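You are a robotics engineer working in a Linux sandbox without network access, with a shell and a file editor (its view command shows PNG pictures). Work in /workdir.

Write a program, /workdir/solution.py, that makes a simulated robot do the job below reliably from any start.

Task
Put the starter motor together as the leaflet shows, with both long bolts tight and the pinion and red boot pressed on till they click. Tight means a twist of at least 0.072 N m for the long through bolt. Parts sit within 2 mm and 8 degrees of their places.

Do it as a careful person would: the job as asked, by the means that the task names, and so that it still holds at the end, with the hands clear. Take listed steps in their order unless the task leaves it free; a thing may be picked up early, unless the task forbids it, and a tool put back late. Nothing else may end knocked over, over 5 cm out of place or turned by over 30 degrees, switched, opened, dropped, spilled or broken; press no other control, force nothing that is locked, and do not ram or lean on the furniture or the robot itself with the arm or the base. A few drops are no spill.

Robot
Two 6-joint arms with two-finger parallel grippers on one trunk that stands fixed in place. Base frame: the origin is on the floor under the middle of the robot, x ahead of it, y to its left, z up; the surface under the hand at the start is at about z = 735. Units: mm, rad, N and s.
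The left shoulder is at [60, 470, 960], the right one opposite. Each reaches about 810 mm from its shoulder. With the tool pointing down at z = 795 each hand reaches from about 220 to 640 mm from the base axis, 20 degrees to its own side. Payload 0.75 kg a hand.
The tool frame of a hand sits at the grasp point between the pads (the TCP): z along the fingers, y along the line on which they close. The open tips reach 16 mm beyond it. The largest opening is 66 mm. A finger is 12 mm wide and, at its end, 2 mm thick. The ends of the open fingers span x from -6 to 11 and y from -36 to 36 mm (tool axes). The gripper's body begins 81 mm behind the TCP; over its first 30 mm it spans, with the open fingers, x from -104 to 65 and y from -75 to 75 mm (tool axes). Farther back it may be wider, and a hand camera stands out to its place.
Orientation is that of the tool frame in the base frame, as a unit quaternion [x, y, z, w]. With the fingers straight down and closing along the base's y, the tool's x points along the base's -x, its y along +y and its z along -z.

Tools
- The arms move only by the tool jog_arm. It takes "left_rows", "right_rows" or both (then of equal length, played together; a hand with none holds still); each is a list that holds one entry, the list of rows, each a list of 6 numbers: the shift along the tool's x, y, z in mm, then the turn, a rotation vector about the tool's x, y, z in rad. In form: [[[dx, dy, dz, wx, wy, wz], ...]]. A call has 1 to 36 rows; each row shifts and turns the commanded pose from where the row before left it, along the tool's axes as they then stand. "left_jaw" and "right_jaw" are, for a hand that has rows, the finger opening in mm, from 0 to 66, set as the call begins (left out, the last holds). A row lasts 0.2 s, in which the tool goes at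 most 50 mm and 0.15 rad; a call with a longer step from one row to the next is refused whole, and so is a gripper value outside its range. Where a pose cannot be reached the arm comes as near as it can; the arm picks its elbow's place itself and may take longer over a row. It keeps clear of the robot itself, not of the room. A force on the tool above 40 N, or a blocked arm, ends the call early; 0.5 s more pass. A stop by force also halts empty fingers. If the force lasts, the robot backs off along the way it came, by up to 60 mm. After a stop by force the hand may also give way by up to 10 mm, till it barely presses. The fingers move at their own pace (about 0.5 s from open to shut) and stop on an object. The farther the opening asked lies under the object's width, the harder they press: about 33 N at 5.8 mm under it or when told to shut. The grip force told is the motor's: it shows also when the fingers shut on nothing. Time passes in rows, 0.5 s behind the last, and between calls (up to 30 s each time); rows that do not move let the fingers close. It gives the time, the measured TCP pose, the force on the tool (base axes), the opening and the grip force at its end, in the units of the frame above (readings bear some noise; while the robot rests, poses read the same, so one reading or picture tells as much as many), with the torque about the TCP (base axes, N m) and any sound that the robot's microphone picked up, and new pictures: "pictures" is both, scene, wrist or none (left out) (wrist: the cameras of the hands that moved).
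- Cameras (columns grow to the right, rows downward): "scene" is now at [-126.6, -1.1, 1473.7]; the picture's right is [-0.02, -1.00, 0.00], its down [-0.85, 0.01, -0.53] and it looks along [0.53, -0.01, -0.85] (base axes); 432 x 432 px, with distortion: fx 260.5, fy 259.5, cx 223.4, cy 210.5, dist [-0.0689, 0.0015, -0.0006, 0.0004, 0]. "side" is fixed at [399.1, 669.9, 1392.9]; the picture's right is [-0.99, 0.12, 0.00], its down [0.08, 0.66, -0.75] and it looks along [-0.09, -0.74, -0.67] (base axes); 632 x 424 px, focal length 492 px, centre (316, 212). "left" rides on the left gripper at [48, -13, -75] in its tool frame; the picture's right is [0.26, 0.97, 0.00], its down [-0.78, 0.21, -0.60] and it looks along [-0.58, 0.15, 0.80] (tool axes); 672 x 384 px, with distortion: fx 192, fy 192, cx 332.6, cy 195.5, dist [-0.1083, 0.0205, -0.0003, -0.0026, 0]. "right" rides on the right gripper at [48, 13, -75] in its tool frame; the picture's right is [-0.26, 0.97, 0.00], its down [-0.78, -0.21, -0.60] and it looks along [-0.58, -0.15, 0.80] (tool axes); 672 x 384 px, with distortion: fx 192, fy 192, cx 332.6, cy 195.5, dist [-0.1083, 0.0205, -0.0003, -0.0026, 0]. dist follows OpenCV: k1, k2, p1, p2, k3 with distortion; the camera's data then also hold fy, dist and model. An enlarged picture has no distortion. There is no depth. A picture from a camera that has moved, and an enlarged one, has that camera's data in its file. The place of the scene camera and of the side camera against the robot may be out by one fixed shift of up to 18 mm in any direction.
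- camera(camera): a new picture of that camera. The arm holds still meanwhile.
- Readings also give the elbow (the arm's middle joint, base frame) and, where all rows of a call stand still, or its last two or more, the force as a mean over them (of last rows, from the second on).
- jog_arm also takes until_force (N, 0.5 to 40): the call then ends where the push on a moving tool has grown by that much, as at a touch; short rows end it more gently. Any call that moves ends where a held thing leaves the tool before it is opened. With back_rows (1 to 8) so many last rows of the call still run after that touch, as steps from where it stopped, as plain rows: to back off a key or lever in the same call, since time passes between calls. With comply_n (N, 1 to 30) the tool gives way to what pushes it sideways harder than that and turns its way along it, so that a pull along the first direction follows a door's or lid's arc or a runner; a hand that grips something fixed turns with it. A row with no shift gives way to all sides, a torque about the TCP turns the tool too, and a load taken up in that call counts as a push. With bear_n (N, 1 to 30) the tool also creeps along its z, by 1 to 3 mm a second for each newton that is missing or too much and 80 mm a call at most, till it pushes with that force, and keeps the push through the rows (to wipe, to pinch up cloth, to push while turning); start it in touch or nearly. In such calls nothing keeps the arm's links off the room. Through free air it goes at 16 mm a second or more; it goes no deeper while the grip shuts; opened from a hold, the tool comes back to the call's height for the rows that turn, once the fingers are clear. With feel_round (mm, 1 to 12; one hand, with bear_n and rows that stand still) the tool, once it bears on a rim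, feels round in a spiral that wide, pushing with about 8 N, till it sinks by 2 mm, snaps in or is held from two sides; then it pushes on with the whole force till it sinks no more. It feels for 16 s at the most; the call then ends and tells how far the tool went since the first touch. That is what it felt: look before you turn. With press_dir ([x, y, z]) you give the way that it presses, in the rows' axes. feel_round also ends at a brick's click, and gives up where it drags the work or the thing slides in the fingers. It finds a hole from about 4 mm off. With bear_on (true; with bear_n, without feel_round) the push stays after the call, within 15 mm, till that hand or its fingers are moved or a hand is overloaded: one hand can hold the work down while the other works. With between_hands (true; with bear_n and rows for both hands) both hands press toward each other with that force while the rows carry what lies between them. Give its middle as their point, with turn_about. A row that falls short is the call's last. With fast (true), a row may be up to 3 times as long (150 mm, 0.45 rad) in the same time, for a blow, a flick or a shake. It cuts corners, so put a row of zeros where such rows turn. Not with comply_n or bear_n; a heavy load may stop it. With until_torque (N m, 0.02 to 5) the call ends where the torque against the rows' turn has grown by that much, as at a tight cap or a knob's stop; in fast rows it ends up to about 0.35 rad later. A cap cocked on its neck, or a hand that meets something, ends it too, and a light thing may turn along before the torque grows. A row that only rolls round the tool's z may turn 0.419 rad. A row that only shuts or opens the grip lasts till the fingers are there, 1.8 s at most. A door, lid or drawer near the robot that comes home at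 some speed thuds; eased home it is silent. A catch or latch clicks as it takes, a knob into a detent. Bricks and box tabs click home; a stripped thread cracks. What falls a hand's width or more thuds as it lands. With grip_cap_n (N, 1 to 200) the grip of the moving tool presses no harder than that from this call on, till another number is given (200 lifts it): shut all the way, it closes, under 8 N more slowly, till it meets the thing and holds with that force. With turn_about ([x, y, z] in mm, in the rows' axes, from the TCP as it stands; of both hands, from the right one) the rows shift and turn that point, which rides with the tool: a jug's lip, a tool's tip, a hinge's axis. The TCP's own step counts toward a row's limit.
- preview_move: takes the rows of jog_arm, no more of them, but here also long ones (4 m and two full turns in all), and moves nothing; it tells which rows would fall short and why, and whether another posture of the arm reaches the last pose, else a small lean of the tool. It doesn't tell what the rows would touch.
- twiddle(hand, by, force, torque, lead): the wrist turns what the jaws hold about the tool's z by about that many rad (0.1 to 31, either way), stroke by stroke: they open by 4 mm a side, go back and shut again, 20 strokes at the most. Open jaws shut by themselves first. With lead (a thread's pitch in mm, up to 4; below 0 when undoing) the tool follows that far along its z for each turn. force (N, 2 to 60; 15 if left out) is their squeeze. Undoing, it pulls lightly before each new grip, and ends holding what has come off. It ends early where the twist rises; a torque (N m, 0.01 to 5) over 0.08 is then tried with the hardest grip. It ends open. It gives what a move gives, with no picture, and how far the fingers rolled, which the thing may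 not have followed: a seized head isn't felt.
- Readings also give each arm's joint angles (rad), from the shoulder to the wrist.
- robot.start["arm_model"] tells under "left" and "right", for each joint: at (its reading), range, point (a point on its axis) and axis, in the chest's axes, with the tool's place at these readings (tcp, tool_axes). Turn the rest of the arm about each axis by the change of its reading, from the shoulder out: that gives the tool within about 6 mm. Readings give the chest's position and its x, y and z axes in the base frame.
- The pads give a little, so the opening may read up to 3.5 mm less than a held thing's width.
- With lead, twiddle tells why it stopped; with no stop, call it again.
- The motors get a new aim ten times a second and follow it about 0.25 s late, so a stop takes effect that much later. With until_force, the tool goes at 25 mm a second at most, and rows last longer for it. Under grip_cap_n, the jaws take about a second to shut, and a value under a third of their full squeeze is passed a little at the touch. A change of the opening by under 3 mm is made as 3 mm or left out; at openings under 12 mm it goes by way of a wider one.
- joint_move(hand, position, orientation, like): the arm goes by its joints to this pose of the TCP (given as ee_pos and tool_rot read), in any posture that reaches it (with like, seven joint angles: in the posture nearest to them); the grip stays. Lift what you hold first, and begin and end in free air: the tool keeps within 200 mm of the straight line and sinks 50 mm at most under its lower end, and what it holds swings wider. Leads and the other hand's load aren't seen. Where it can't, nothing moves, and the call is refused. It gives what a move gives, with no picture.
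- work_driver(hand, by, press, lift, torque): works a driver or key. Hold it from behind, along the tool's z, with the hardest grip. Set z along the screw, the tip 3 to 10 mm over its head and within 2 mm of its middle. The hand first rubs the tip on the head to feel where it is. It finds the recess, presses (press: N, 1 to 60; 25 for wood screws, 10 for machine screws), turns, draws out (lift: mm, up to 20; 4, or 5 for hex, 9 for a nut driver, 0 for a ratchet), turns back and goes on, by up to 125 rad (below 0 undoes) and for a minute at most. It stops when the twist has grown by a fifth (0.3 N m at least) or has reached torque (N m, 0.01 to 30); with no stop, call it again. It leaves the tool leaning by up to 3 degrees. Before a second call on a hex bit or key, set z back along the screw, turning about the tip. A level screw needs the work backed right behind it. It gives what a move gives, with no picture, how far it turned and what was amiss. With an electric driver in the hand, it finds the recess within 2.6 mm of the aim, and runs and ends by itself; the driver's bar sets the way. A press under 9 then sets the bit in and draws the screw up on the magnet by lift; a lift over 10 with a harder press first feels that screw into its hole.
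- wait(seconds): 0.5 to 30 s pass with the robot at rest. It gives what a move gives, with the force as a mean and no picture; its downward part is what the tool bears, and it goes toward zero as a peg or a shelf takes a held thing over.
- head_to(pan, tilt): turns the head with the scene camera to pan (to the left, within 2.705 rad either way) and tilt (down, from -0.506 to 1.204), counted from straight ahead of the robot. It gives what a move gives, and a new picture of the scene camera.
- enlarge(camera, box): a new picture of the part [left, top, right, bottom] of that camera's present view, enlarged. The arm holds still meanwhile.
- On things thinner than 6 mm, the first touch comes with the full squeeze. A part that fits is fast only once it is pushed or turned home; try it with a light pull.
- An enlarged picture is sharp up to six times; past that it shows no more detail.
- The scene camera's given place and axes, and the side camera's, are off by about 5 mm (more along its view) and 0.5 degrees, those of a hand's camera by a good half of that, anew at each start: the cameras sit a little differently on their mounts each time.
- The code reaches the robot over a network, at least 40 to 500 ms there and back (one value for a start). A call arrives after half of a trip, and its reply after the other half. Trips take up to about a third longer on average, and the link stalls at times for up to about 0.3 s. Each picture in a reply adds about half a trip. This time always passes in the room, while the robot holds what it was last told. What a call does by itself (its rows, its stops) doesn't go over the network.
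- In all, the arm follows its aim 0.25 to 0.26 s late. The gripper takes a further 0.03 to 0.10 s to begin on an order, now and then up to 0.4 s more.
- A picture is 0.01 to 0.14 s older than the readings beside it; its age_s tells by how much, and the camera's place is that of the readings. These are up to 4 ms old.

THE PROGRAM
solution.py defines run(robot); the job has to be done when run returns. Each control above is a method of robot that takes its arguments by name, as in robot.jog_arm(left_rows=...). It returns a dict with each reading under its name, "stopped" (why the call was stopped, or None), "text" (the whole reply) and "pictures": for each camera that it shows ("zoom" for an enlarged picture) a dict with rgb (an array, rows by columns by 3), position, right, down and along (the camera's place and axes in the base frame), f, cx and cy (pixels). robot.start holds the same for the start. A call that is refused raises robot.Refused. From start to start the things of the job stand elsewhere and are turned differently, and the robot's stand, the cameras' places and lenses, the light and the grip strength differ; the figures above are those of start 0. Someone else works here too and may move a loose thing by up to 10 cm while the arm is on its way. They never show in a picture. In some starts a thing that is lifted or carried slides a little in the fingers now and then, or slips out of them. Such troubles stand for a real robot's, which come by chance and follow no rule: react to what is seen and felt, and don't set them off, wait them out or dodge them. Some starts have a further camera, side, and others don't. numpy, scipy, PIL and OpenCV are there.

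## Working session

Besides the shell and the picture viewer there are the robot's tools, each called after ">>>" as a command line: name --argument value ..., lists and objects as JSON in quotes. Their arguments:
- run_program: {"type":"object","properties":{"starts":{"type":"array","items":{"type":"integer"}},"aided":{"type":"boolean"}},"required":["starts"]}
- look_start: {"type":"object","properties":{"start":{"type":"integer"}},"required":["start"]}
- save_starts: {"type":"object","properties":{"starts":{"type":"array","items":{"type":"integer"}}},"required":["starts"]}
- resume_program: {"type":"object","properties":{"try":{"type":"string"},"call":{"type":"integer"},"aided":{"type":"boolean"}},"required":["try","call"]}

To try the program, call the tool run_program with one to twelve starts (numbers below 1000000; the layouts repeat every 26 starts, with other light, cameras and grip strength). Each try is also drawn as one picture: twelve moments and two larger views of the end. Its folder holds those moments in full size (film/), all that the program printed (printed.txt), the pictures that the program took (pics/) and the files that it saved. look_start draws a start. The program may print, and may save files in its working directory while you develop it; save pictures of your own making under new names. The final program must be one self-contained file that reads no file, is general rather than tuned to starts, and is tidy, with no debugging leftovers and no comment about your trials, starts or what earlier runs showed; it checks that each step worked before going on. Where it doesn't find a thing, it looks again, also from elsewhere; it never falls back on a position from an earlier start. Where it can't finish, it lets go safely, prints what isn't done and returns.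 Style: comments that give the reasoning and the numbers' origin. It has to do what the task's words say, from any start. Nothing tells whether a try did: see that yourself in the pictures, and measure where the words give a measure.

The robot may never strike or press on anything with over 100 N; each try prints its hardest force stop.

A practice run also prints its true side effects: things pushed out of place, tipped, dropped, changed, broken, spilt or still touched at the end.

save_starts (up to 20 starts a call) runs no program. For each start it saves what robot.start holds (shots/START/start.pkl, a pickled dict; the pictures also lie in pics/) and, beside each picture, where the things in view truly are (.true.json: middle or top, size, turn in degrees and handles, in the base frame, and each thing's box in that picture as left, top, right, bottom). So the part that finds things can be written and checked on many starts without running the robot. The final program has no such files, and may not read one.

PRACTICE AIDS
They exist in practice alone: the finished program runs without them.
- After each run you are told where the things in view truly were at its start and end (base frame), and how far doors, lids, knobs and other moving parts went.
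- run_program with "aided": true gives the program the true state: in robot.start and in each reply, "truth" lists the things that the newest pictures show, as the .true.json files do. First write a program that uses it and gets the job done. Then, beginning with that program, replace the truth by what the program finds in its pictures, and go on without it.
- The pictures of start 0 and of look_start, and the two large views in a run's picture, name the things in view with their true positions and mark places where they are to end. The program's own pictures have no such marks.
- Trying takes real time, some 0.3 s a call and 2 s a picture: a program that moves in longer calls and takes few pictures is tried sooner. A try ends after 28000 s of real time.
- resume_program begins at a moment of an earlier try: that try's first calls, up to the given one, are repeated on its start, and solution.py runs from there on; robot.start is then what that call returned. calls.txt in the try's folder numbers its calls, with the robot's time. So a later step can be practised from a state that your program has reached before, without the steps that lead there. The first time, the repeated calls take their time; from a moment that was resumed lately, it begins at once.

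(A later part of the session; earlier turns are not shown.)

```bash
cd /workdir; grep -v "^   err" runs/010_start0/printed.txt | cut -c1-170 | sed -n '22,42p'; grep "^   err" runs/010_start0/printed.txt | sed -n '1,36p' | cut -c4-130 | sed 's/\.0\([],]\)/\1/g'
```

```text
bolt right [ 479.54 -267.5   865.38] F [ 0.2 -0.3 -1.1] w 65.9  t 150.0
block right [ 516.54 -262.55  867.95] F [4.  1.6 0.6] w 65.9  t 156.5
block right [ 423.25 -272.05  863.79] F [ 0.8  0.2 -1.7] w 65.9  t 162.9
block right [ 475.38 -318.94  861.61] F [-0.4 -0.1  0.8] w 65.9  t 173.9
driver right [ 315.34 -142.3   830.61] F [ 0.8  0.5 -0.9] w 65.9  t 183.0
driver right [295.19 -99.74 828.1 ] F [-0.6 -0.1 -0.1] w 65.9  t 187.9
driver_tip right [ 313.22 -267.96  822.33] F [ 0.   0.5 -1.3] w 65.9  t 193.8
driver_tip right [ 293.76 -224.43  822.49] F [0.9 1.1 0. ] w 65.9  t 200.2
bearing left [388.07  56.94 801.29] F [-0.3  0.9  1.2] w 65.9  t 211.4
bearing left [346.86  90.54 824.09] F [ 0.5 -1.  -0.7] w 65.9  t 216.5
bearing left [370.47  81.4  822.41] F [ 2.6 -2.   0.2] w 65.9  t 224.7
boot left [358.73  63.02 794.17] F [-0.5  0.3  0.3] w 65.9  t 230.4
boot left [307.24  91.08 815.83] F [-0.5 -0.9 -0.3] w 65.9  t 235.9
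boot left [337.55  86.65 817.43] F [ 3.6 -2.3  0.3] w 65.9  t 244.4
boot left [263.42 153.86 762.07] F [ 7.5 -9.8 19.6] w 65.9  t 250.4
holder left [264.08 147.75 769.36] F [ 13.9 -16.4  32.7] w 65.9  t 253.5
holder left [253.06 177.77 773.65] F [-0.6  2.2  9.4] w 65.0 stopped in row 6 (left hand): the force on the tool passed its limit at 43 N (the readings are from after the
skip [353.01 168.39 820.33] [ 0.79  0.28  2.27  1.77  0.07 -1.95]
holder left [366.56 150.11 821.49] F [ 2.2 -2.  -0.8] w 65.9  t 260.3
ring left [387.82 216.92 805.64] F [ 1.8 -1.5 -0.8] w 65.9  t 265.4
ring left [330.73 239.83 826.63] F [ 1.4 -2.  -1.4] w 65.9  t 271.3
err [-0.16  0.74  0.93] [[4, 9, 14, 6, 4, 7], [-2, -33, 1, -9, -13, -5]]
err [-1.8  -0.11  0.41] [[4, 9, 9, 0, 4, 7], [-2, -33, 1, -9, -7, 1]]
err [-3.67 -1.51 -1.8 ] [[4, 10, 9, -1, 2, 7], [-3, -33, -5, -9, -7, 1]]
err [1.45 0.14 1.78] [[3, 10, 12, -1, 2, 7], [-3, -33, -5, -3, -11, -3]]
err [-3.11 -0.88  0.9 ] [[-0, 10, 10, -1, 2, 12], [-3, -27, -5, -9, -8, -3]]
err [-0.5   0.04  1.74] [[-0, 12, 10, 1, -0, 7], [-4, -27, -5, -9, -8, -3]]
err [ 1.21 -0.08  1.74] [[3, 12, 12, 1, -0, 12], [-4, -25, -5, -11, -7, -3]]
err [-0.93 -0.19  0.11] [[3, 14, 12, 1, 1, 12], [-5, -25, -8, -11, -7, -4]]
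err [ 0.14 -0.71 -0.39] [[3, 14, 12, 1, 3, 7], [-6, -25, -8, -7, -7, -4]]
err [-0.73  1.03  1.98] [[3, 14, 12, 1, 3, 12], [-6, -20, -8, -12, -4, -4]]
err [-0.18  1.2   1.22] [[3, 14, 12, -4, 3, 12], [-5, -20, -8, -12, -4, 1]]
err [-1.87 -0.76 -0.66] [[3, 15, 12, -4, 4, 12], [-6, -20, -12, -11, -4, 1]]
err [ 0.29 -1.54  0.22] [[3, 9, 12, -4, -6, 7], [-6, -20, -3, -6, -4, -2]]
err [-3.92 -1.43 -7.85] [[1, 9, 10, -4, -6, 3], [-6, -26, -3, -4, -6, -2]]
err [ 0.46 -0.46  1.58] [[1, 9, 10, -5, -6, 3], [-5, -26, -4, -4, -6, 0]]
err [-1.06 -0.22 -1.34] [[1, 9, 10, -5, -3, 9], [-5, -26, -6, -7, -6, 0]]
err [-0.19 -0.87 -2.81] [[1, 3, 10, 0, -7, 9], [-5, -26, -0, -7, -6, -5]]
err [-0.51 -0.36  1.1 ] [[0, 8, 6, -4, 2, 3], [-3, -27, -6, -5, -6, 0]]
err [-0.15  2.33  1.35] [[-1, 8, 7, -4, 2, -2], [-3, -26, -6, -5, -7, 0]]
err [-1.22  1.44  1.41] [[-1, 8, 7, 2, 2, -2], [-5, -26, -6, -5, -7, -5]]
err [ 0.26  0.22 -0.31] [[1, 8, 7, 2, 2, 3], [-5, -26, -6, -10, -7, -5]]
err [-1.52  1.25  2.22] [[0, 8, 7, 2, 2, 9], [-5, -20, -6, -14, -2, -5]]
err [-1.52  2.21  0.04] [[0, 8, 7, -4, 1, 9], [-8, -20, -10, -14, -2, 0]]
err [4.13 1.   3.39] [[3, 11, 7, -1, 2, 4], [-8, -22, -4, -9, -4, 0]]
err [ 1.89 -0.95  0.88] [[2, 11, 7, -1, -1, 4], [-8, -22, -3, -3, -4, -5]]
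err [2.01 0.34 0.12] [[2, 11, 12, 0, -1, 5], [-6, -25, -3, -3, -7, -5]]
err [ 0.46 -0.64  0.27] [[2, 14, 12, 0, -1, 5], [-6, -25, -6, -1, -7, -5]]
err [-0.97 -2.13  2.06] [[3, 10, 8, 3, 1, 1], [-1, -27, -3, -12, -5, -0]]
err [ 1.74 -0.76  3.76] [[4, 10, 10, 3, 1, 6], [-1, -23, -3, -10, -7, -0]]
err [-0.19  0.35  0.64] [[4, 12, 10, 1, -2, 6], [-1, -23, -4, -10, -7, 1]]
err [ 1.69 -0.05 -0.06] [[3, 10, 10, 1, -3, 7], [-1, -23, -1, -5, -7, 1]]
err [0.8  0.45 0.49] [[5, 10, 11, 1, -3, 4], [-1, -24, -1, -1, -8, 1]]
err [ 1.04 -0.95  0.66] [[5, 10, 11, -5, -3, 4], [-2, -24, -1, -1, -2, 6]]
err [  2.33  71.7  -33.66] [[11, 10, 16, -5, 3, 10], [-2, -24, -1, -7, -2, 6]]
err [-124.97   13.68  -29.87] [[11, 16, 16, -5, 8, 15], [-8, -24, -6, -12, -2, 6]]
err [-82.74  19.26 -46.69] [[16, 16, 16, -5, 14, 21], [-8, -24, -6, -18, -2, 6]]
```

```bash
cd /workdir && ls && ls src dev runs
```

```text
dev
pics
runs
shots
solution.py
src
start0
dev:
br.py
build.sh
env.py
errm.py
helpers.py
layouts.py
lib0.py
mont.py
shape.py
t1.py

runs:
003_start0
004_start0
005_start0
006_start0
007_start0
008_start0
009_start0
010_start0

src:
a_geom.py
b_shapes.py
c_view.py
d_arm.py
```

```bash
cd /workdir && cat src/a_geom.py src/b_shapes.py src/c_view.py
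```

```text
import math

import cv2
import numpy as np
from scipy.spatial import ConvexHull
from scipy.spatial.transform import Rotation

# ---------------------------------------------------------------------------
# Poses: 4 x 4 matrices, lengths in mm
# ---------------------------------------------------------------------------

X, Y, Z = np.eye(3)
DEG = math.pi / 180


def unit(v):
    v = np.asarray(v, float)
    return v / (np.linalg.norm(v, axis=-1, keepdims=True) + 1e-12)


def rot(vector):
    return cv2.Rodrigues(np.asarray(vector, float))[0]


def rotvec(matrix):
    return Rotation.from_matrix(matrix).as_rotvec()


def pose(position=(0, 0, 0), axes=np.eye(3)):
    T = np.eye(4)
    T[:3, :3] = axes
    T[:3, 3] = position
    return T


def inv(T):
    return pose(-T[:3, :3].T @ T[:3, 3], T[:3, :3].T)


def apply(T, points):
    return np.asarray(points, float) @ T[:3, :3].T + T[:3, 3]


def spin(angle):
    return pose(axes=rot(Z * angle))


def up(height):
    return pose(Z * height)


def nudge(T, step):
    """T shifted by step[:3] and turned about its own origin by step[3:]."""
    return pose(T[:3, 3] + step[:3], rot(step[3:]) @ T[:3, :3])


def gap(A, B):
    """The step that takes A to B."""
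    return np.r_[B[:3, 3] - A[:3, 3], rotvec(B[:3, :3] @ A[:3, :3].T)]


def angle_between(a, b):
    return math.atan2(np.linalg.norm(np.cross(a, b)), np.dot(a, b))


def align(a, b):
    """The least rotation that takes direction a to direction b."""
    axis = np.cross(a, b)
    if np.linalg.norm(axis) < 1e-9:
        axis = np.cross(a, X if abs(a[0]) < 0.9 else Y)
    return rot(unit(axis) * angle_between(a, b))


def wrap(angle, period=2 * math.pi):
    return (angle + period / 2) % period - period / 2


def heading(T):
    return math.atan2(T[1, 0], T[0, 0])


# ---------------------------------------------------------------------------
# Solid models: they tell which edges a camera sees
# ---------------------------------------------------------------------------

class Lathe:
    """A solid of revolution about local z. The profile is a list of (r, z)
    corners; a third entry 0 marks a corner that shows no sharp edge."""

    def __init__(self, profile, at=(0, 0)):
        self.at = np.array([at[0], at[1], 0.0])
        self.corners = np.array([(*c, 1)[:3] for c in profile], float)
        self.start = self.corners[:, :2]
        self.span = np.roll(self.start, -1, 0) - self.start
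        real = self.start[:, 0] + self.start[:, 0] + self.span[:, 0] > 0
        self.start, self.span = self.start[real], self.span[real]

    def edges(self, eye, pitch):
        """Points and tangents on the corner circles and the outlines of the walls."""
        points, tangents = [], []
        for r, z, sharp in self.corners:
            if sharp and r > 0:
                n = max(10, int(2 * math.pi * r / pitch))
                a = (np.arange(n) + 0.5) * 2 * math.pi / n
                points.append(np.c_[r * np.cos(a), r * np.sin(a), np.full(n, z)])
                tangents.append(np.c_[-np.sin(a), np.cos(a), np.zeros(n)])
        e = eye - self.at
        for (r, z), (dr, dz) in zip(self.start, self.span):
            if abs(dz) < 1.5:
                continue
            c = (r + (e[2] - z) * dr / dz) / (math.hypot(e[0], e[1]) + 1e-9)
            if abs(c) < 0.97:
                n = max(2, int(abs(dz) / pitch))
                s = (np.arange(n) + 0.5) / n
                for a in math.atan2(e[1], e[0]) + np.array([-1, 1]) * math.acos(c):
                    out = np.array([math.cos(a), math.sin(a), 0])
                    points.append(np.outer(r + s * dr, out) + np.outer(z + s * dz, Z))
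                    tangents.append(np.tile(unit(dr * out + dz * Z), (n, 1)))
        if not points:
            return np.zeros((0, 3)), np.zeros((0, 3))
        return np.vstack(points) + self.at, np.vstack(tangents)

    def hit(self, eye, rays):
        """For each ray eye + t * ray, the first t > 0 on the surface, else inf."""
        e = eye - self.at
        (r, z), (dr, dz) = self.start.T, self.span.T
        rr = (rays[:, :2] ** 2).sum(1)[:, None]
        er = (rays[:, :2] @ e[:2])[:, None]
        ee = e[:2] @ e[:2]
        rz = rays[:, 2:] + 1e-12
        flat = np.abs(dz) < 1e-9
        t = (z[flat] - e[2]) / rz
        s = (np.sqrt(np.maximum(ee + 2 * er * t + rr * t * t, 0)) - r[flat]) / dr[flat]
        found = [np.where((s >= 0) & (s <= 1) & (t > 0), t, np.inf)]
        r, z, dz, slope = r[~flat], z[~flat], dz[~flat], dr[~flat] / dz[~flat]
        r0, r1 = r + slope * (e[2] - z), slope * rz
        a, b, c = rr - r1 * r1 + 1e-12, er - r0 * r1, ee - r0 * r0
        square = b * b - a * c
        root = np.sqrt(np.maximum(square, 0))
        for t in ((-b - root) / a, (-b + root) / a):
            s = (e[2] + t * rz - z) / dz
            found.append(np.where((square > 0) & (s >= 0) & (s <= 1) & (t > 0), t, np.inf))
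        return np.hstack(found).min(1)


class Hull:
    """A convex solid, given by its corners."""

    def __init__(self, corners, drawn=True):
        hull = ConvexHull(np.asarray(corners, float))
        self.corners = hull.points
        self.planes = np.unique(hull.equations.round(5), axis=0)
        self.lines = []
        for i, near in enumerate(hull.neighbors if drawn else []):
            for k, j in enumerate(near):
                if i < j and hull.equations[i, :3] @ hull.equations[j, :3] < 0.9:
                    self.lines.append(hull.points[np.delete(hull.simplices[i], k)])

    def edges(self, eye, pitch):
        points, tangents = [np.zeros((0, 3))], [np.zeros((0, 3))]
        for a, b in self.lines:
            n = max(1, int(np.linalg.norm(b - a) / pitch))
            points.append(a + np.outer((np.arange(n) + 0.5) / n, b - a))
            tangents.append(np.tile(unit(b - a), (n, 1)))
        return np.vstack(points), np.vstack(tangents)

    def hit(self, eye, rays):
        rate = rays @ self.planes[:, :3].T + 1e-12
        t = -(self.planes[:, :3] @ eye + self.planes[:, 3]) / rate
        enter = np.where(rate < 0, t, -np.inf).max(1)
        leave = np.where(rate > 0, t, np.inf).min(1)
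        return np.where((enter < leave) & (enter > 0), enter, np.inf)


def prism(outline, z0, z1, drawn=True):
    return Hull([(x, y, z) for x, y in outline for z in (z0, z1)], drawn)


def box(x0, x1, y0, y1, z0, z1, drawn=True):
    return prism([(x0, y0), (x1, y0), (x1, y1), (x0, y1)], z0, z1, drawn)


def depth_along(bodies, eye, rays):
    """First hit of each ray on any of the bodies: (solids, pose) pairs."""
    t = np.full(len(rays), np.inf)
    for solids, T in bodies:
        local_eye, local_rays = apply(inv(T), eye), rays @ T[:3, :3]
        for solid in solids:
            t = np.minimum(t, solid.hit(local_eye, local_rays))
    return t


def visible_edges(solids, T, view, pitch, others=()):
    """The edge points and tangents (model frame) of a body that the view shows."""
    eye = apply(inv(T), view.eye)
    points, tangents = map(np.vstack, zip(*(s.edges(eye, pitch) for s in solids)))
    world = apply(T, points)
    keep = view.shows(world, 3)
    points, tangents, world = points[keep], tangents[keep], world[keep]
    rays = world - view.eye
    reach = np.linalg.norm(rays, axis=1)
    # A ray that grazes a round wall meets it a little before the outline: try
    # a ray 0.12 mm to either side, and take the point if either gets there.
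    side = unit(np.cross(rays, tangents @ T[:3, :3].T))
    own = [depth_along([(solids, T)], view.eye, rays + k * 0.12 * side) for k in (-1, 1)]
    keep = np.maximum(*own) > 1 - 0.3 / reach
    # What other bodies hide is known less well, so keep 0.8 mm from their outlines.
    if others:
        for k in (-1, 1):
            keep[keep] = depth_along(others, view.eye, (rays + k * 0.8 * side)[keep]) > 1 - 1.0 / reach[keep]
    return points[keep], tangents[keep]


# ---------------------------------------------------------------------------
# Pictures, and fitting a model's edges to them
# ---------------------------------------------------------------------------

def camera_pose(picture):
    axes = np.c_[picture["right"], picture["down"], picture["along"]]
    return pose(picture["position"], Rotation.from_matrix(axes).as_matrix())


class View:
    """A picture and the pose T of the camera that took it."""

    def __init__(self, picture, T=None):
        self.rgb = picture["rgb"]
        self.height, self.width = self.rgb.shape[:2]
        self.f = np.array([picture["f"], picture.get("fy", picture["f"])], float)
        self.centre = np.array([picture["cx"], picture["cy"]], float) + PIXEL_ORIGIN
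        self.dist = picture.get("dist")
        self.T = camera_pose(picture) if T is None else T
        self._slopes = {}

    @property
    def eye(self):
        return self.T[:3, 3]

    def project(self, points):
        local = (np.asarray(points, float) - self.eye) @ self.T[:3, :3]
        xy = local[..., :2] / np.maximum(local[..., 2:], 1e-3)
        if self.dist is not None:
            k1, k2, p1, p2, k3 = self.dist
            x, y = xy[..., 0], xy[..., 1]
            r2 = np.minimum(x * x + y * y, 6.0)
            g = 1 + r2 * (k1 + r2 * (k2 + r2 * k3))
            xy = np.stack([x * g + 2 * p1 * x * y + p2 * (r2 + 2 * x * x),
                           y * g + p1 * (r2 + 2 * y * y) + 2 * p2 * x * y], -1)
        return xy * self.f + self.centre

    def rays(self, pixels):
        xy = (np.asarray(pixels, float).reshape(-1, 2) - self.centre) / self.f
        if self.dist is not None:
            xy = cv2.undistortPoints(xy[:, None], np.eye(3), np.asarray(self.dist, float))[:, 0]
        return unit(np.c_[xy, np.ones(len(xy))] @ self.T[:3, :3].T)

    def shows(self, points, margin=0):
        u, v = np.moveaxis(self.project(points), -1, 0)
        ahead = (np.asarray(points, float) - self.eye) @ self.T[:3, 2] > 5
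        return ahead & (u >= margin) & (v >= margin) & (u < self.width - 1 - margin) & (v < self.height - 1 - margin)

    def scale(self, point):
        """Pixels per mm at a point."""
        return self.f[0] / max((point - self.eye) @ self.T[:3, 2], 5.0)

    def slopes(self, blur):
        """The colour gradient as a tensor (xx, xy, yy). It is taken on a log
        scale, so that it does not depend on the light, with colour counted
        double, since shading and wood grain change brightness more than hue."""
        if blur not in self._slopes:
            log = np.log(cv2.GaussianBlur(self.rgb.astype(np.float32), (0, 0), blur) + 25)
            grey = log.mean(2, keepdims=True)
            log = grey + 2 * (log - grey)
            gx, gy = (cv2.Scharr(log, cv2.CV_32F, *d) * (blur / 32) for d in ((1, 0), (0, 1)))
            self._slopes[blur] = np.dstack([(gx * gx).mean(2), (gx * gy).mean(2), (gy * gy).mean(2)])
        return self._slopes[blur]

    def strength(self, pixels, normals, blur):
        """How much the picture changes across edges with these normals, less
        what it changes along them. pixels: (edges, trials, 2)."""
        pixels = pixels.astype(np.float32)
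        t = cv2.remap(self.slopes(blur), pixels[..., 0], pixels[..., 1], cv2.INTER_LINEAR)
        nx, ny = normals[:, :1].astype(np.float32), normals[:, 1:].astype(np.float32)
        across = t[..., 0] * nx * nx + 2 * t[..., 1] * nx * ny + t[..., 2] * ny * ny
        along = t[..., 0] + t[..., 2] - across
        return np.sqrt(np.maximum(across - 4 * along, 0))


PIXEL_ORIGIN = 0.0
# A step of some 7 % in brightness gives this strength; grain stays well under it.
EDGE_LEVEL = 0.025


def edge_pixels(view, T, points, tangents):
    world = apply(T, points)
    pixels = view.project(world)
    run = unit(view.project(world + 0.05 * tangents @ T[:3, :3].T) - pixels)
    return pixels, np.c_[-run[:, 1], run[:, 0]]


def saturate(strength):
    return strength ** 2 / (strength ** 2 + EDGE_LEVEL ** 2)


def nearest_edges(view, pixels, normals, reach, blur):
    """For each edge point: the offset along its normal to the likeliest edge
    in the picture within about `reach` pixels, and a weight for it."""
    offsets = np.arange(-math.ceil(2.5 * reach + 1), math.ceil(2.5 * reach + 1) + 0.1, 0.5)
    s = view.strength(pixels[:, None] + offsets[None, :, None] * normals[:, None], normals, blur)
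    left, mid, right = s[:, :-2], s[:, 1:-1], s[:, 2:]
    peak = (mid > left) & (mid >= right)
    where = offsets[1:-1] + 0.25 * (left - right) / np.minimum(left - 2 * mid + right, -1e-9) * peak
    weight = peak * saturate(mid) * np.exp(-0.5 * (where / reach) ** 2)
    total = weight.sum(1) + 1e-9
    return (weight * where).sum(1) / total, total / (total + 0.3)


def best_shift(view, pixels, normals, radius, step, blur):
    """The shift of the whole outline that lays it best on edges, and its score."""
    ticks = np.arange(-math.ceil(radius / step), math.ceil(radius / step) + 1) * step
    shifts = np.stack(np.meshgrid(ticks, ticks), -1).reshape(-1, 2)
    shifts = shifts[np.linalg.norm(shifts, axis=1) <= radius + step / 2][:32000]
    score = saturate(view.strength(pixels[:, None] + shifts[None], normals, blur)).mean(0)
    return shifts[score.argmax()], score.max()


def pixel_jacobian(view, world, normals, pivot):
    """How far each edge point moves along its normal for each part of a step."""
    base = view.project(world)
    gradient = np.stack([((view.project(world + 0.01 * d) - base) * normals).sum(1) for d in (X, Y, Z)], 1) / 0.01
    return np.hstack([gradient, np.cross(world - pivot, gradient)])


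def fit_edges(solids, T, views, spread, others=(), start=4.0, anchor=None):
    """Refine the pose T of a body on the edges in the views. spread: how far
    (3 mm, 3 rad, along the world's axes) the pose may lie from the anchor.
    Returns the pose, the share of its edges found, and the pose's covariance."""
    anchor = T if anchor is None else anchor
    prior = np.diag(1 / np.square(spread)) if np.ndim(spread) == 1 else np.linalg.inv(spread)
    reaches = [r for r in (12.0, 8.0, 5.5, 4.0, 2.8, 2.0, 1.4, 1.0) if r <= start] + [0.8]
    share, H = 0.0, prior
    for stage, reach in enumerate(reaches):
        if stage % 3 == 0:
            edges = [visible_edges(solids, T, v, 3 / v.scale(T[:3, 3]), others) for v in views]
        for _ in range(2):
            H, g, found = prior.copy(), prior @ gap(T, anchor), []
            for view, (points, tangents) in zip(views, edges):
                if len(points) < 8:
                    continue
                pixels, normals = edge_pixels(view, T, points, tangents)
                offset, weight = nearest_edges(view, pixels, normals, reach, 1.0 if reach < 3 else 2.0)
                J = pixel_jacobian(view, apply(T, points), normals, T[:3, 3])
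                # Neighbouring points err together, so each counts as if 1.5 px unsure.
                w = weight / max(1.5, reach) ** 2
                H += J.T @ (J * w[:, None])
                g += J.T @ (w * offset)
                found.append(weight)
            T = nudge(T, np.linalg.solve(H, g))
            share = float(np.concatenate(found).mean()) if found else 0.0
    return T, share, np.linalg.inv(H)


def slide_to_edges(solids, T, view, radius, others=()):
    """Move T across the line of sight, by up to radius mm, to where its edges fit best."""
    scale = view.scale(T[:3, 3])
    points, tangents = visible_edges(solids, T, view, 5 / scale, others)
    if len(points) < 8:
        return T, 0.0
    every = max(1, len(points) // 250)
    pixels, normals = edge_pixels(view, T, points[::every], tangents[::every])
    step = max(1.5, radius * scale / 30)
    shift, score = best_shift(view, pixels, normals, radius * scale, step, 2.0 if step < 3 else 3.0)
    centre = apply(T, points.mean(0))
    old, new = view.rays([view.project(centre), view.project(centre) + shift])
    return nudge(T, np.r_[(new - old) * np.linalg.norm(centre - view.eye), 0, 0, 0]), score
```

```bash
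cd /workdir && cat src/d_arm.py dev/build.sh dev/helpers.py dev/env.py dev/t1.py
```

```text
# ---------------------------------------------------------------------------
# One arm: kinematics, its errors, and moves that allow for joint friction
# ---------------------------------------------------------------------------

HAND_LENGTH = 200.0  # wrist centre to TCP, from the arm model
MOVING_JOINTS = [0, 1, 3, 4, 5, 6]  # the model's third joint is rigid


class Trouble(Exception):
    """A step did not go as it should."""


class Arm:
    """Joint angles q are always as the motors read them. The true hand lies
    where the model puts it for q plus offsets, which `calibrate` finds."""

    def __init__(self, robot, side):
        self.robot, self.side = robot, side
        self.sign = 1 if side == "left" else -1
        model = robot.start["arm_model"][side]
        chest = pose(robot.start["chest position"], np.array(robot.start["chest axes"]).T)
        self.rest = np.array(model["at"])[MOVING_JOINTS]
        self.limits = np.array(model["range"])[MOVING_JOINTS]
        self.points = apply(chest, np.array(model["point"])[MOVING_JOINTS])
        self.axes = unit(np.array(model["axis"])[MOVING_JOINTS] @ chest[:3, :3].T)
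        self.home = chest @ pose(model["tcp"], Rotation.from_matrix(np.array(model["tool_axes"]).T).as_matrix())
        self.shoulder = self.points[1]
        self.take(robot.start)
        self.aim = self.read
        self.jaw = self.width
        self.lens = robot.start["pictures"][side]
        self.told_mount = inv(self.read) @ camera_pose(self.lens)
        self.mount = self.told_mount
        self.errors = np.zeros(len(ERROR_SPREAD))
        # Command minus angle at the end of a forward and of a backward move of
        # each joint: friction plus sag. First guesses; every move updates them.
        self.lag = np.array([[4, 10, 14, 6, 4, 5], [-4, -33, -5, -6, -10, -5]]) * 1e-3

    # -- kinematics

    def forward(self, q, jacobian=False):
        R, t, axes, points = np.eye(3), np.zeros(3), [], []
        for axis, point, turn in zip(self.axes, self.points, q - self.rest):
            axes.append(R @ axis)
            points.append(R @ point + t)
            step = rot(axis * turn)
            t, R = t + R @ (point - step @ point), R @ step
        T = pose(t, R) @ self.home
        if not jacobian:
            return T
        axes, arms = np.array(axes).T, (T[:3, 3] - np.array(points)).T
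        return T, np.vstack([axes[[1, 2, 0]] * arms[[2, 0, 1]] - axes[[2, 0, 1]] * arms[[1, 2, 0]], axes])

    def offsets(self, q, errors=None):
        """True minus read joint angles: a fixed part, and sag under the hand's weight."""
        errors = self.errors if errors is None else errors
        T, J = self.forward(q, True)
        lever = J[2] + np.cross(J[3:].T, -0.5 * HAND_LENGTH * T[:3, 2])[:, 2]
        return errors[:6] + errors[6:12] * lever / 400 + errors[12:18] * np.tanh(lever / 15)

    def true_pose(self, q, errors=None):
        return self.forward(q + self.offsets(q, errors))

    def inverse(self, T, q):
        """The angles near q at which the model gives T; None if it is out of reach."""
        scale = np.array([1, 1, 1, HAND_LENGTH, HAND_LENGTH, HAND_LENGTH])
        q = np.array(q, float)
        for _ in range(40):
            now, J = self.forward(q, True)
            miss, J = gap(now, T) * scale, J * scale[:, None]
            if np.abs(miss).max() < 0.01:
                return q
            step = np.linalg.solve(J.T @ J + np.eye(6), J.T @ miss)
            q += step * min(1, 0.3 / np.abs(step).max())
        return None

    def solve(self, T, q=None):
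        """The read angles that bring the true hand to T."""
        q = self.q if q is None else q
        true = self.inverse(T, q + self.offsets(q))
        return None if true is None else true - self.offsets(true - self.offsets(q))

    # -- readings

    def take(self, reply):
        def get(name):
            return np.array(reply[f"{self.side}_{name}"], float)

        self.reply = reply
        self.read = pose(get("ee_pos"), Rotation.from_quat(get("tool_rot")).as_matrix())
        # The pose is given more finely than the angles are.
        coarse = get("joint angles")[MOVING_JOINTS]
        fine = self.inverse(self.read, coarse)
        self.q = coarse if fine is None or np.abs(fine - coarse).max() > 0.02 else fine
        self.force, self.width = get("contact_force"), float(get("grip_width"))
        self.grip_force = float(get("grip_force"))
        return reply

    @property
    def tool(self):
        return self.true_pose(self.q)

    # -- pictures

    def view_of(self, picture):
        read = camera_pose(picture) @ inv(self.told_mount)
        q = self.inverse(read, self.q)
        q = self.q if q is None else q
        view = View(picture, self.true_pose(q) @ self.mount)
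        view.q, view.tool = q, view.T @ inv(self.mount)
        return view

    def look(self, points=None):
        """A picture: the whole field, or enlarged to just hold these points."""
        if points is None:
            return self.view_of(self.robot.camera(camera=self.side)["pictures"][self.side])
        frame = zoom_frame(View(self.lens, self.tool @ self.mount), points)
        return self.view_of(self.robot.enlarge(camera=self.side, box=frame)["pictures"]["zoom"])

    # -- moves

    def play(self, aims, jaw=None, **options):
        """Run the commanded pose through these poses, one row each."""
        if jaw is not None:
            self.jaw = float(np.clip(jaw, 0, 66))
            options[f"{self.side}_jaw"] = self.jaw
        path = [self.aim]
        for aim in aims:
            step = gap(path[-1], aim)
            parts = max(1, math.ceil(np.linalg.norm(step[:3]) / 48), math.ceil(np.linalg.norm(step[3:]) / 0.145))
            path += [nudge(path[-1], step * (k + 1) / parts) for k in range(parts)]
        while len(path) > 1:
            piece, path = path[:37], path[36:]
            steps = [inv(a) @ b for a, b in zip(piece, piece[1:])]
            rows = [[*map(float, s[:3, 3]), *map(float, rotvec(s[:3, :3]))] for s in steps]
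            self.take(self.robot.jog_arm(**{f"{self.side}_rows": [rows]}, **options))
            self.aim = piece[-1]
            if self.reply["stopped"]:
                self.aim = self.read
                break
        return self.reply

    def follow(self, angles, hold=0, **options):
        """Take the joints through these angles. Each command leads its joint by
        the joint's lag; a joint that is to stay gets the middle of its dead
        band, where it does not creep."""
        start, aims = self.q, []
        for before, q in zip([start] + angles, angles):
            way = np.clip((q - before) / 0.0004, -1, 1)
            lead = self.lag.mean(0) + way * (self.lag[0] - self.lag[1]) / 2
            aims.append(self.forward(q + lead))
        self.play(aims + aims[-1:] * hold, **options)
        if not self.reply["stopped"]:
            self.learn(q + lead - self.q, way, self.q - start)
        return self.reply

    def learn(self, lag, way, moved):
        for j in np.flatnonzero(np.abs(way) == 1):
            row = int(way[j] < 0)
            slid = moved[j] * way[j] > 0.002
            # A joint that stuck only shows that its lag is at least so large.
            if slid or (lag[j] - self.lag[row, j]) * way[j] > 0:
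                self.lag[row, j] += 0.7 * np.clip(lag[j] - self.lag[row, j], -0.008, 0.008)

    def line(self, T, step=35.0, turn=0.12):
        """Joint angles along the straight way to T, easing into the end."""
        start = self.tool
        whole = gap(start, T)
        n = max(1, math.ceil(np.linalg.norm(whole[:3]) / step), math.ceil(np.linalg.norm(whole[3:]) / turn))
        shares = [(k + 1) / n for k in range(n)]
        if np.linalg.norm(whole[:3]) / n > 8:
            shares[-1:] = [1 - 0.5 / n, 1 - 0.15 / n, 1]
        angles, q = [], self.q
        for share in shares:
            q = self.solve(nudge(start, whole * share), q)
            if q is None:
                raise Trouble(f"the {self.side} arm cannot reach")
            angles.append(q)
        return angles

    def go(self, T, step=35.0, **options):
        return self.follow(self.line(T, step), **options)

    def relax(self, **options):
        return self.follow([self.q], **options)


# Offsets, sag and play of the six joints (rad), as far as the makers' "2 to 6 degrees" lets them go.
ERROR_SPREAD = np.r_[[0.015, 0.015, 0.015, 0.04, 0.03, 0.06], [0.01] * 6, [0.004] * 6]


def zoom_frame(view, points):
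    """The box in the camera's whole field that holds the points, in the field's own shape."""
    pixels = view.project(points)
    size = np.array([view.width, view.height])
    low, high = np.clip(pixels.min(0), 0, size), np.clip(pixels.max(0), 0, size)
    half = size * np.clip(((high - low) / size).max(), 1 / 6, 1) / 2
    middle = np.clip((low + high) / 2, half, size - half)
    return [int(round(v)) for v in (*(middle - half), *(middle + half))]


def ball(centre, radius):
    """Points that stand for a ball, to frame a picture with."""
    return np.asarray(centre) + radius * CUBE_DIRECTIONS


CUBE_DIRECTIONS = unit([d for d in np.array(np.meshgrid(*[[-1, 0, 1]] * 3)).reshape(3, -1).T if d.any()])


def hand_axes(yaw, tilt, roll=0.0):
    """Tool axes with the fingers down and the camera looking along yaw; tilt
    leans the fingers toward yaw, roll leans them sideways."""
    return rot(Z * yaw) @ rot(-Y * tilt) @ rot(X * roll) @ np.diag([-1.0, 1.0, -1.0])
#!/bin/bash
# build.sh [test file]  : solution.py = src parts (+ dev helpers + test)
cd /workdir
if [ -z "$1" ]; then cat src/[a-z]_*.py > solution.py; else cat src/[a-y]_*.py dev/helpers.py "$1" > solution.py; fi
python3 -m py_compile solution.py && rm -rf __pycache__


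# ---- dev helpers
import pickle
np.set_printoptions(precision=2,suppress=True,linewidth=170)
LOG=[]
def slim(r): return {k:v for k,v in r.items() if k not in('pictures','text')}
def save(robot,name='log.pkl'):
    pickle.dump(dict(start=dict(robot.start),log=LOG),open(name,'wb'))
def say(A,tag=''):
    print(tag,A.side,A.tool[:3,3],'F',A.force,'w',A.width,A.reply['stopped'] or '','t',A.reply.get('clock'))
def rawzoom(A,pts,tag,**kw):
    frame=zoom_frame(View(A.lens,A.tool@A.mount),pts)
    z=A.robot.enlarge(camera=A.side,box=frame)['pictures']['zoom']
    LOG.append(dict(tag=tag,arm=A.side,pic=z,r=slim(A.reply),**kw)); return z
def jgo(A,T,**kw):
    "joint-space move"
    yaw=math.atan2(*(T[:2,3]-HAND_LENGTH*T[:2,2]-A.shoulder[:2])[::-1])
    q0=np.array([-A.sign*yaw,0.6,1.4,0,1.0,0.0]); Tq=A.forward(q0); a=inv(Tq)@T
    q0[5]=-A.sign*0+math.atan2(a[1,0],a[0,0])*np.sign(A.axes[5]@A.home[:3,2])
    q=A.solve(T,q0)
    if q is None or np.any(q<A.limits[:,0]+.05) or np.any(q>A.limits[:,1]-.05) or q[4]<0.15: print('skip',T[:3,3],q); return False
    n=int(max(np.abs(q-A.q).max()/0.11,np.linalg.norm(T[:3,3]-A.tool[:3,3])/35))+1
    A.follow([A.q+(q-A.q)*s for s in [*np.arange(1,n)/n,1-.5/n,1-.15/n,1]],**kw); return True
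def look_pose(A,P,yaw,tilt,dist,roll=0,ray=(-0.2,0,0.98)):
    R=hand_axes(yaw*DEG,tilt*DEG,roll*DEG)
    return pose(np.array(P)-R@(A.mount[:3,3]+unit(ray)*dist),R)
"""exec all src parts into this namespace"""
import glob, pickle, sys, os, time
for _f in sorted(glob.glob('/workdir/src/[a-y]_*.py')):
    exec(compile(open(_f).read(), _f, 'exec'))
np.set_printoptions(precision=2,suppress=True,linewidth=170)
def load(run,name='log.pkl'):
    return pickle.load(open(glob.glob(f'/workdir/runs/{run:03d}_*/{name}')[0],'rb'))
def draw(view,bodies,k=2,others=(),pitch=None,crop=None,cols=((0,255,0),(255,0,255),(0,255,255),(255,128,0))):
    im=cv2.resize(view.rgb[...,::-1],None,fx=k,fy=k,interpolation=cv2.INTER_CUBIC)
    allp=[]
    for i,(solids,T) in enumerate(bodies):
        p,t=visible_edges(solids,T,view,pitch or 4/view.scale(T[:3,3]),[b for j,b in enumerate(bodies) if j!=i]+list(others))
        px=(view.project(apply(T,p))+0.5)*k-0.5; allp.append(px)
        for u,v in px: cv2.circle(im,(int(u*16),int(v*16)),10,cols[i%len(cols)],-1,cv2.LINE_AA,4)
    if crop is not None and len(allp[0]):
        c=(allp[0].min(0)+allp[0].max(0))/2
        return cv2.getRectSubPix(im,crop,(float(int(c[0])),float(int(c[1]))))
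    return im
def sheet(ims,cols,out='/tmp/a.png',scale=1):
    h=max(i.shape[0] for i in ims); w=max(i.shape[1] for i in ims); rows=(len(ims)+cols-1)//cols
    M=np.zeros((rows*h,cols*w,3),np.uint8)
    for k,i in enumerate(ims): M[k//cols*h:k//cols*h+i.shape[0],k%cols*w:k%cols*w+i.shape[1]]=i
    if scale!=1: M=cv2.resize(M,None,fx=scale,fy=scale,interpolation=cv2.INTER_AREA)
    cv2.imwrite(out,M)
def label(im,s):
    cv2.putText(im,str(s),(2,13),0,0.45,(0,0,0),3); cv2.putText(im,str(s),(2,13),0,0.45,(0,255,255),1); return im
def run(robot):
    L=Arm(robot,'left'); R=Arm(robot,'right')
    R.errors[:6]=np.array([-.9,-.4,.5,2.2,-.2,-4.9])*DEG; L.errors[:6]=np.array([-.9,-.3,.4,2.6,-.9,3.3])*DEG
    park={A:pose([330,A.sign*380,1000],hand_axes(0,0)) for A in(L,R)}
    jgo(L,park[L])
    def visit(A,P,rad,tag,views,tiles=()):
        for yaw,tilt,dist in views:
            T=look_pose(A,P,yaw,tilt,dist)
            if not jgo(A,T): continue
            A.relax(); say(A,tag); print('   err',gap(T,A.tool)[:3],(A.lag*1e3).round(0).tolist())
            rawzoom(A,ball(P,rad),tag)
            for t in tiles: rawzoom(A,ball(np.array(P)+t,20),tag+'_tile')
    jgo(R,pose([400,-100,900],hand_axes(0,0)))
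    visit(R,[412,-30,757],56,'bracket',[(0,-12,135),(20,35,150),(60,35,150),(100,30,150),(200,-20,140),(215,-48,160)],[(0,0,0),(0,25,0),(0,-25,0),(-36,0,4),(38,0,0)])
    visit(R,[355,-125,754],12,'shim',[(0,-12,125),(30,35,140),(100,30,140)])
    visit(R,[393,-205,756],44,'cover',[(0,-12,135),(10,35,150),(70,35,150),(100,30,150)])
    jgo(R,pose([420,-160,870],hand_axes(0.5,0)))
    visit(R,[484,-100,751],12,'brush',[(40,0,125),(20,35,135),(70,35,135)])
    visit(R,[557,29,742],15,'pinion',[(45,25,135),(20,40,140),(70,40,140)])
    jgo(R,pose([420,-160,900],hand_axes(0.5,0)))
    visit(R,[485,-235,812],14,'bolt',[(20,-10,125),(0,50,135),(60,50,135)])
    visit(R,[485,-260,785],55,'block',[(20,-10,165),(0,45,175),(70,45,175)])
    jgo(R,pose([350,-180,900],hand_axes(0.5,0)))
    visit(R,[280,-130,760],55,'driver',[(0,-12,150),(90,-12,150)])
    visit(R,[280,-255,755],35,'driver_tip',[(0,-12,150),(90,-12,150)])
    jgo(R,park[R])
    jgo(L,pose([330,100,900],hand_axes(-0.5,0)))
    visit(L,[355,70,757],14,'bearing',[(-40,-12,125),(-30,35,140),(-100,30,140)])
    visit(L,[323,74,752],14,'boot',[(-40,-12,125),(-10,35,140),(-90,30,140),(-200,-40,150)])
    visit(L,[355,145,757],26,'holder',[(-40,-12,125),(0,35,140),(-50,35,140),(-100,20,140)])
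    visit(L,[355,225,754],32,'ring',[(-40,-12,135),(0,30,150)])
    jgo(L,pose([330,300,900],hand_axes(-0.3,0)))
    visit(L,[356,310,770],42,'housing',[(0,-12,160),(0,10,160),(0,40,170),(-50,40,170)])
    visit(L,[515,226,795],54,'armature',[(-10,50,170),(-40,55,170)],[(0,0,-30),(0,0,0),(0,0,30)])
    jgo(L,pose([420,226,920],hand_axes(-0.3,0)))
    visit(L,[515,226,830],25,'armature',[(-10,-12,160),(-10,20,150)])
    jgo(L,pose([330,300,930],hand_axes(-0.3,0)))
    save(robot)
```

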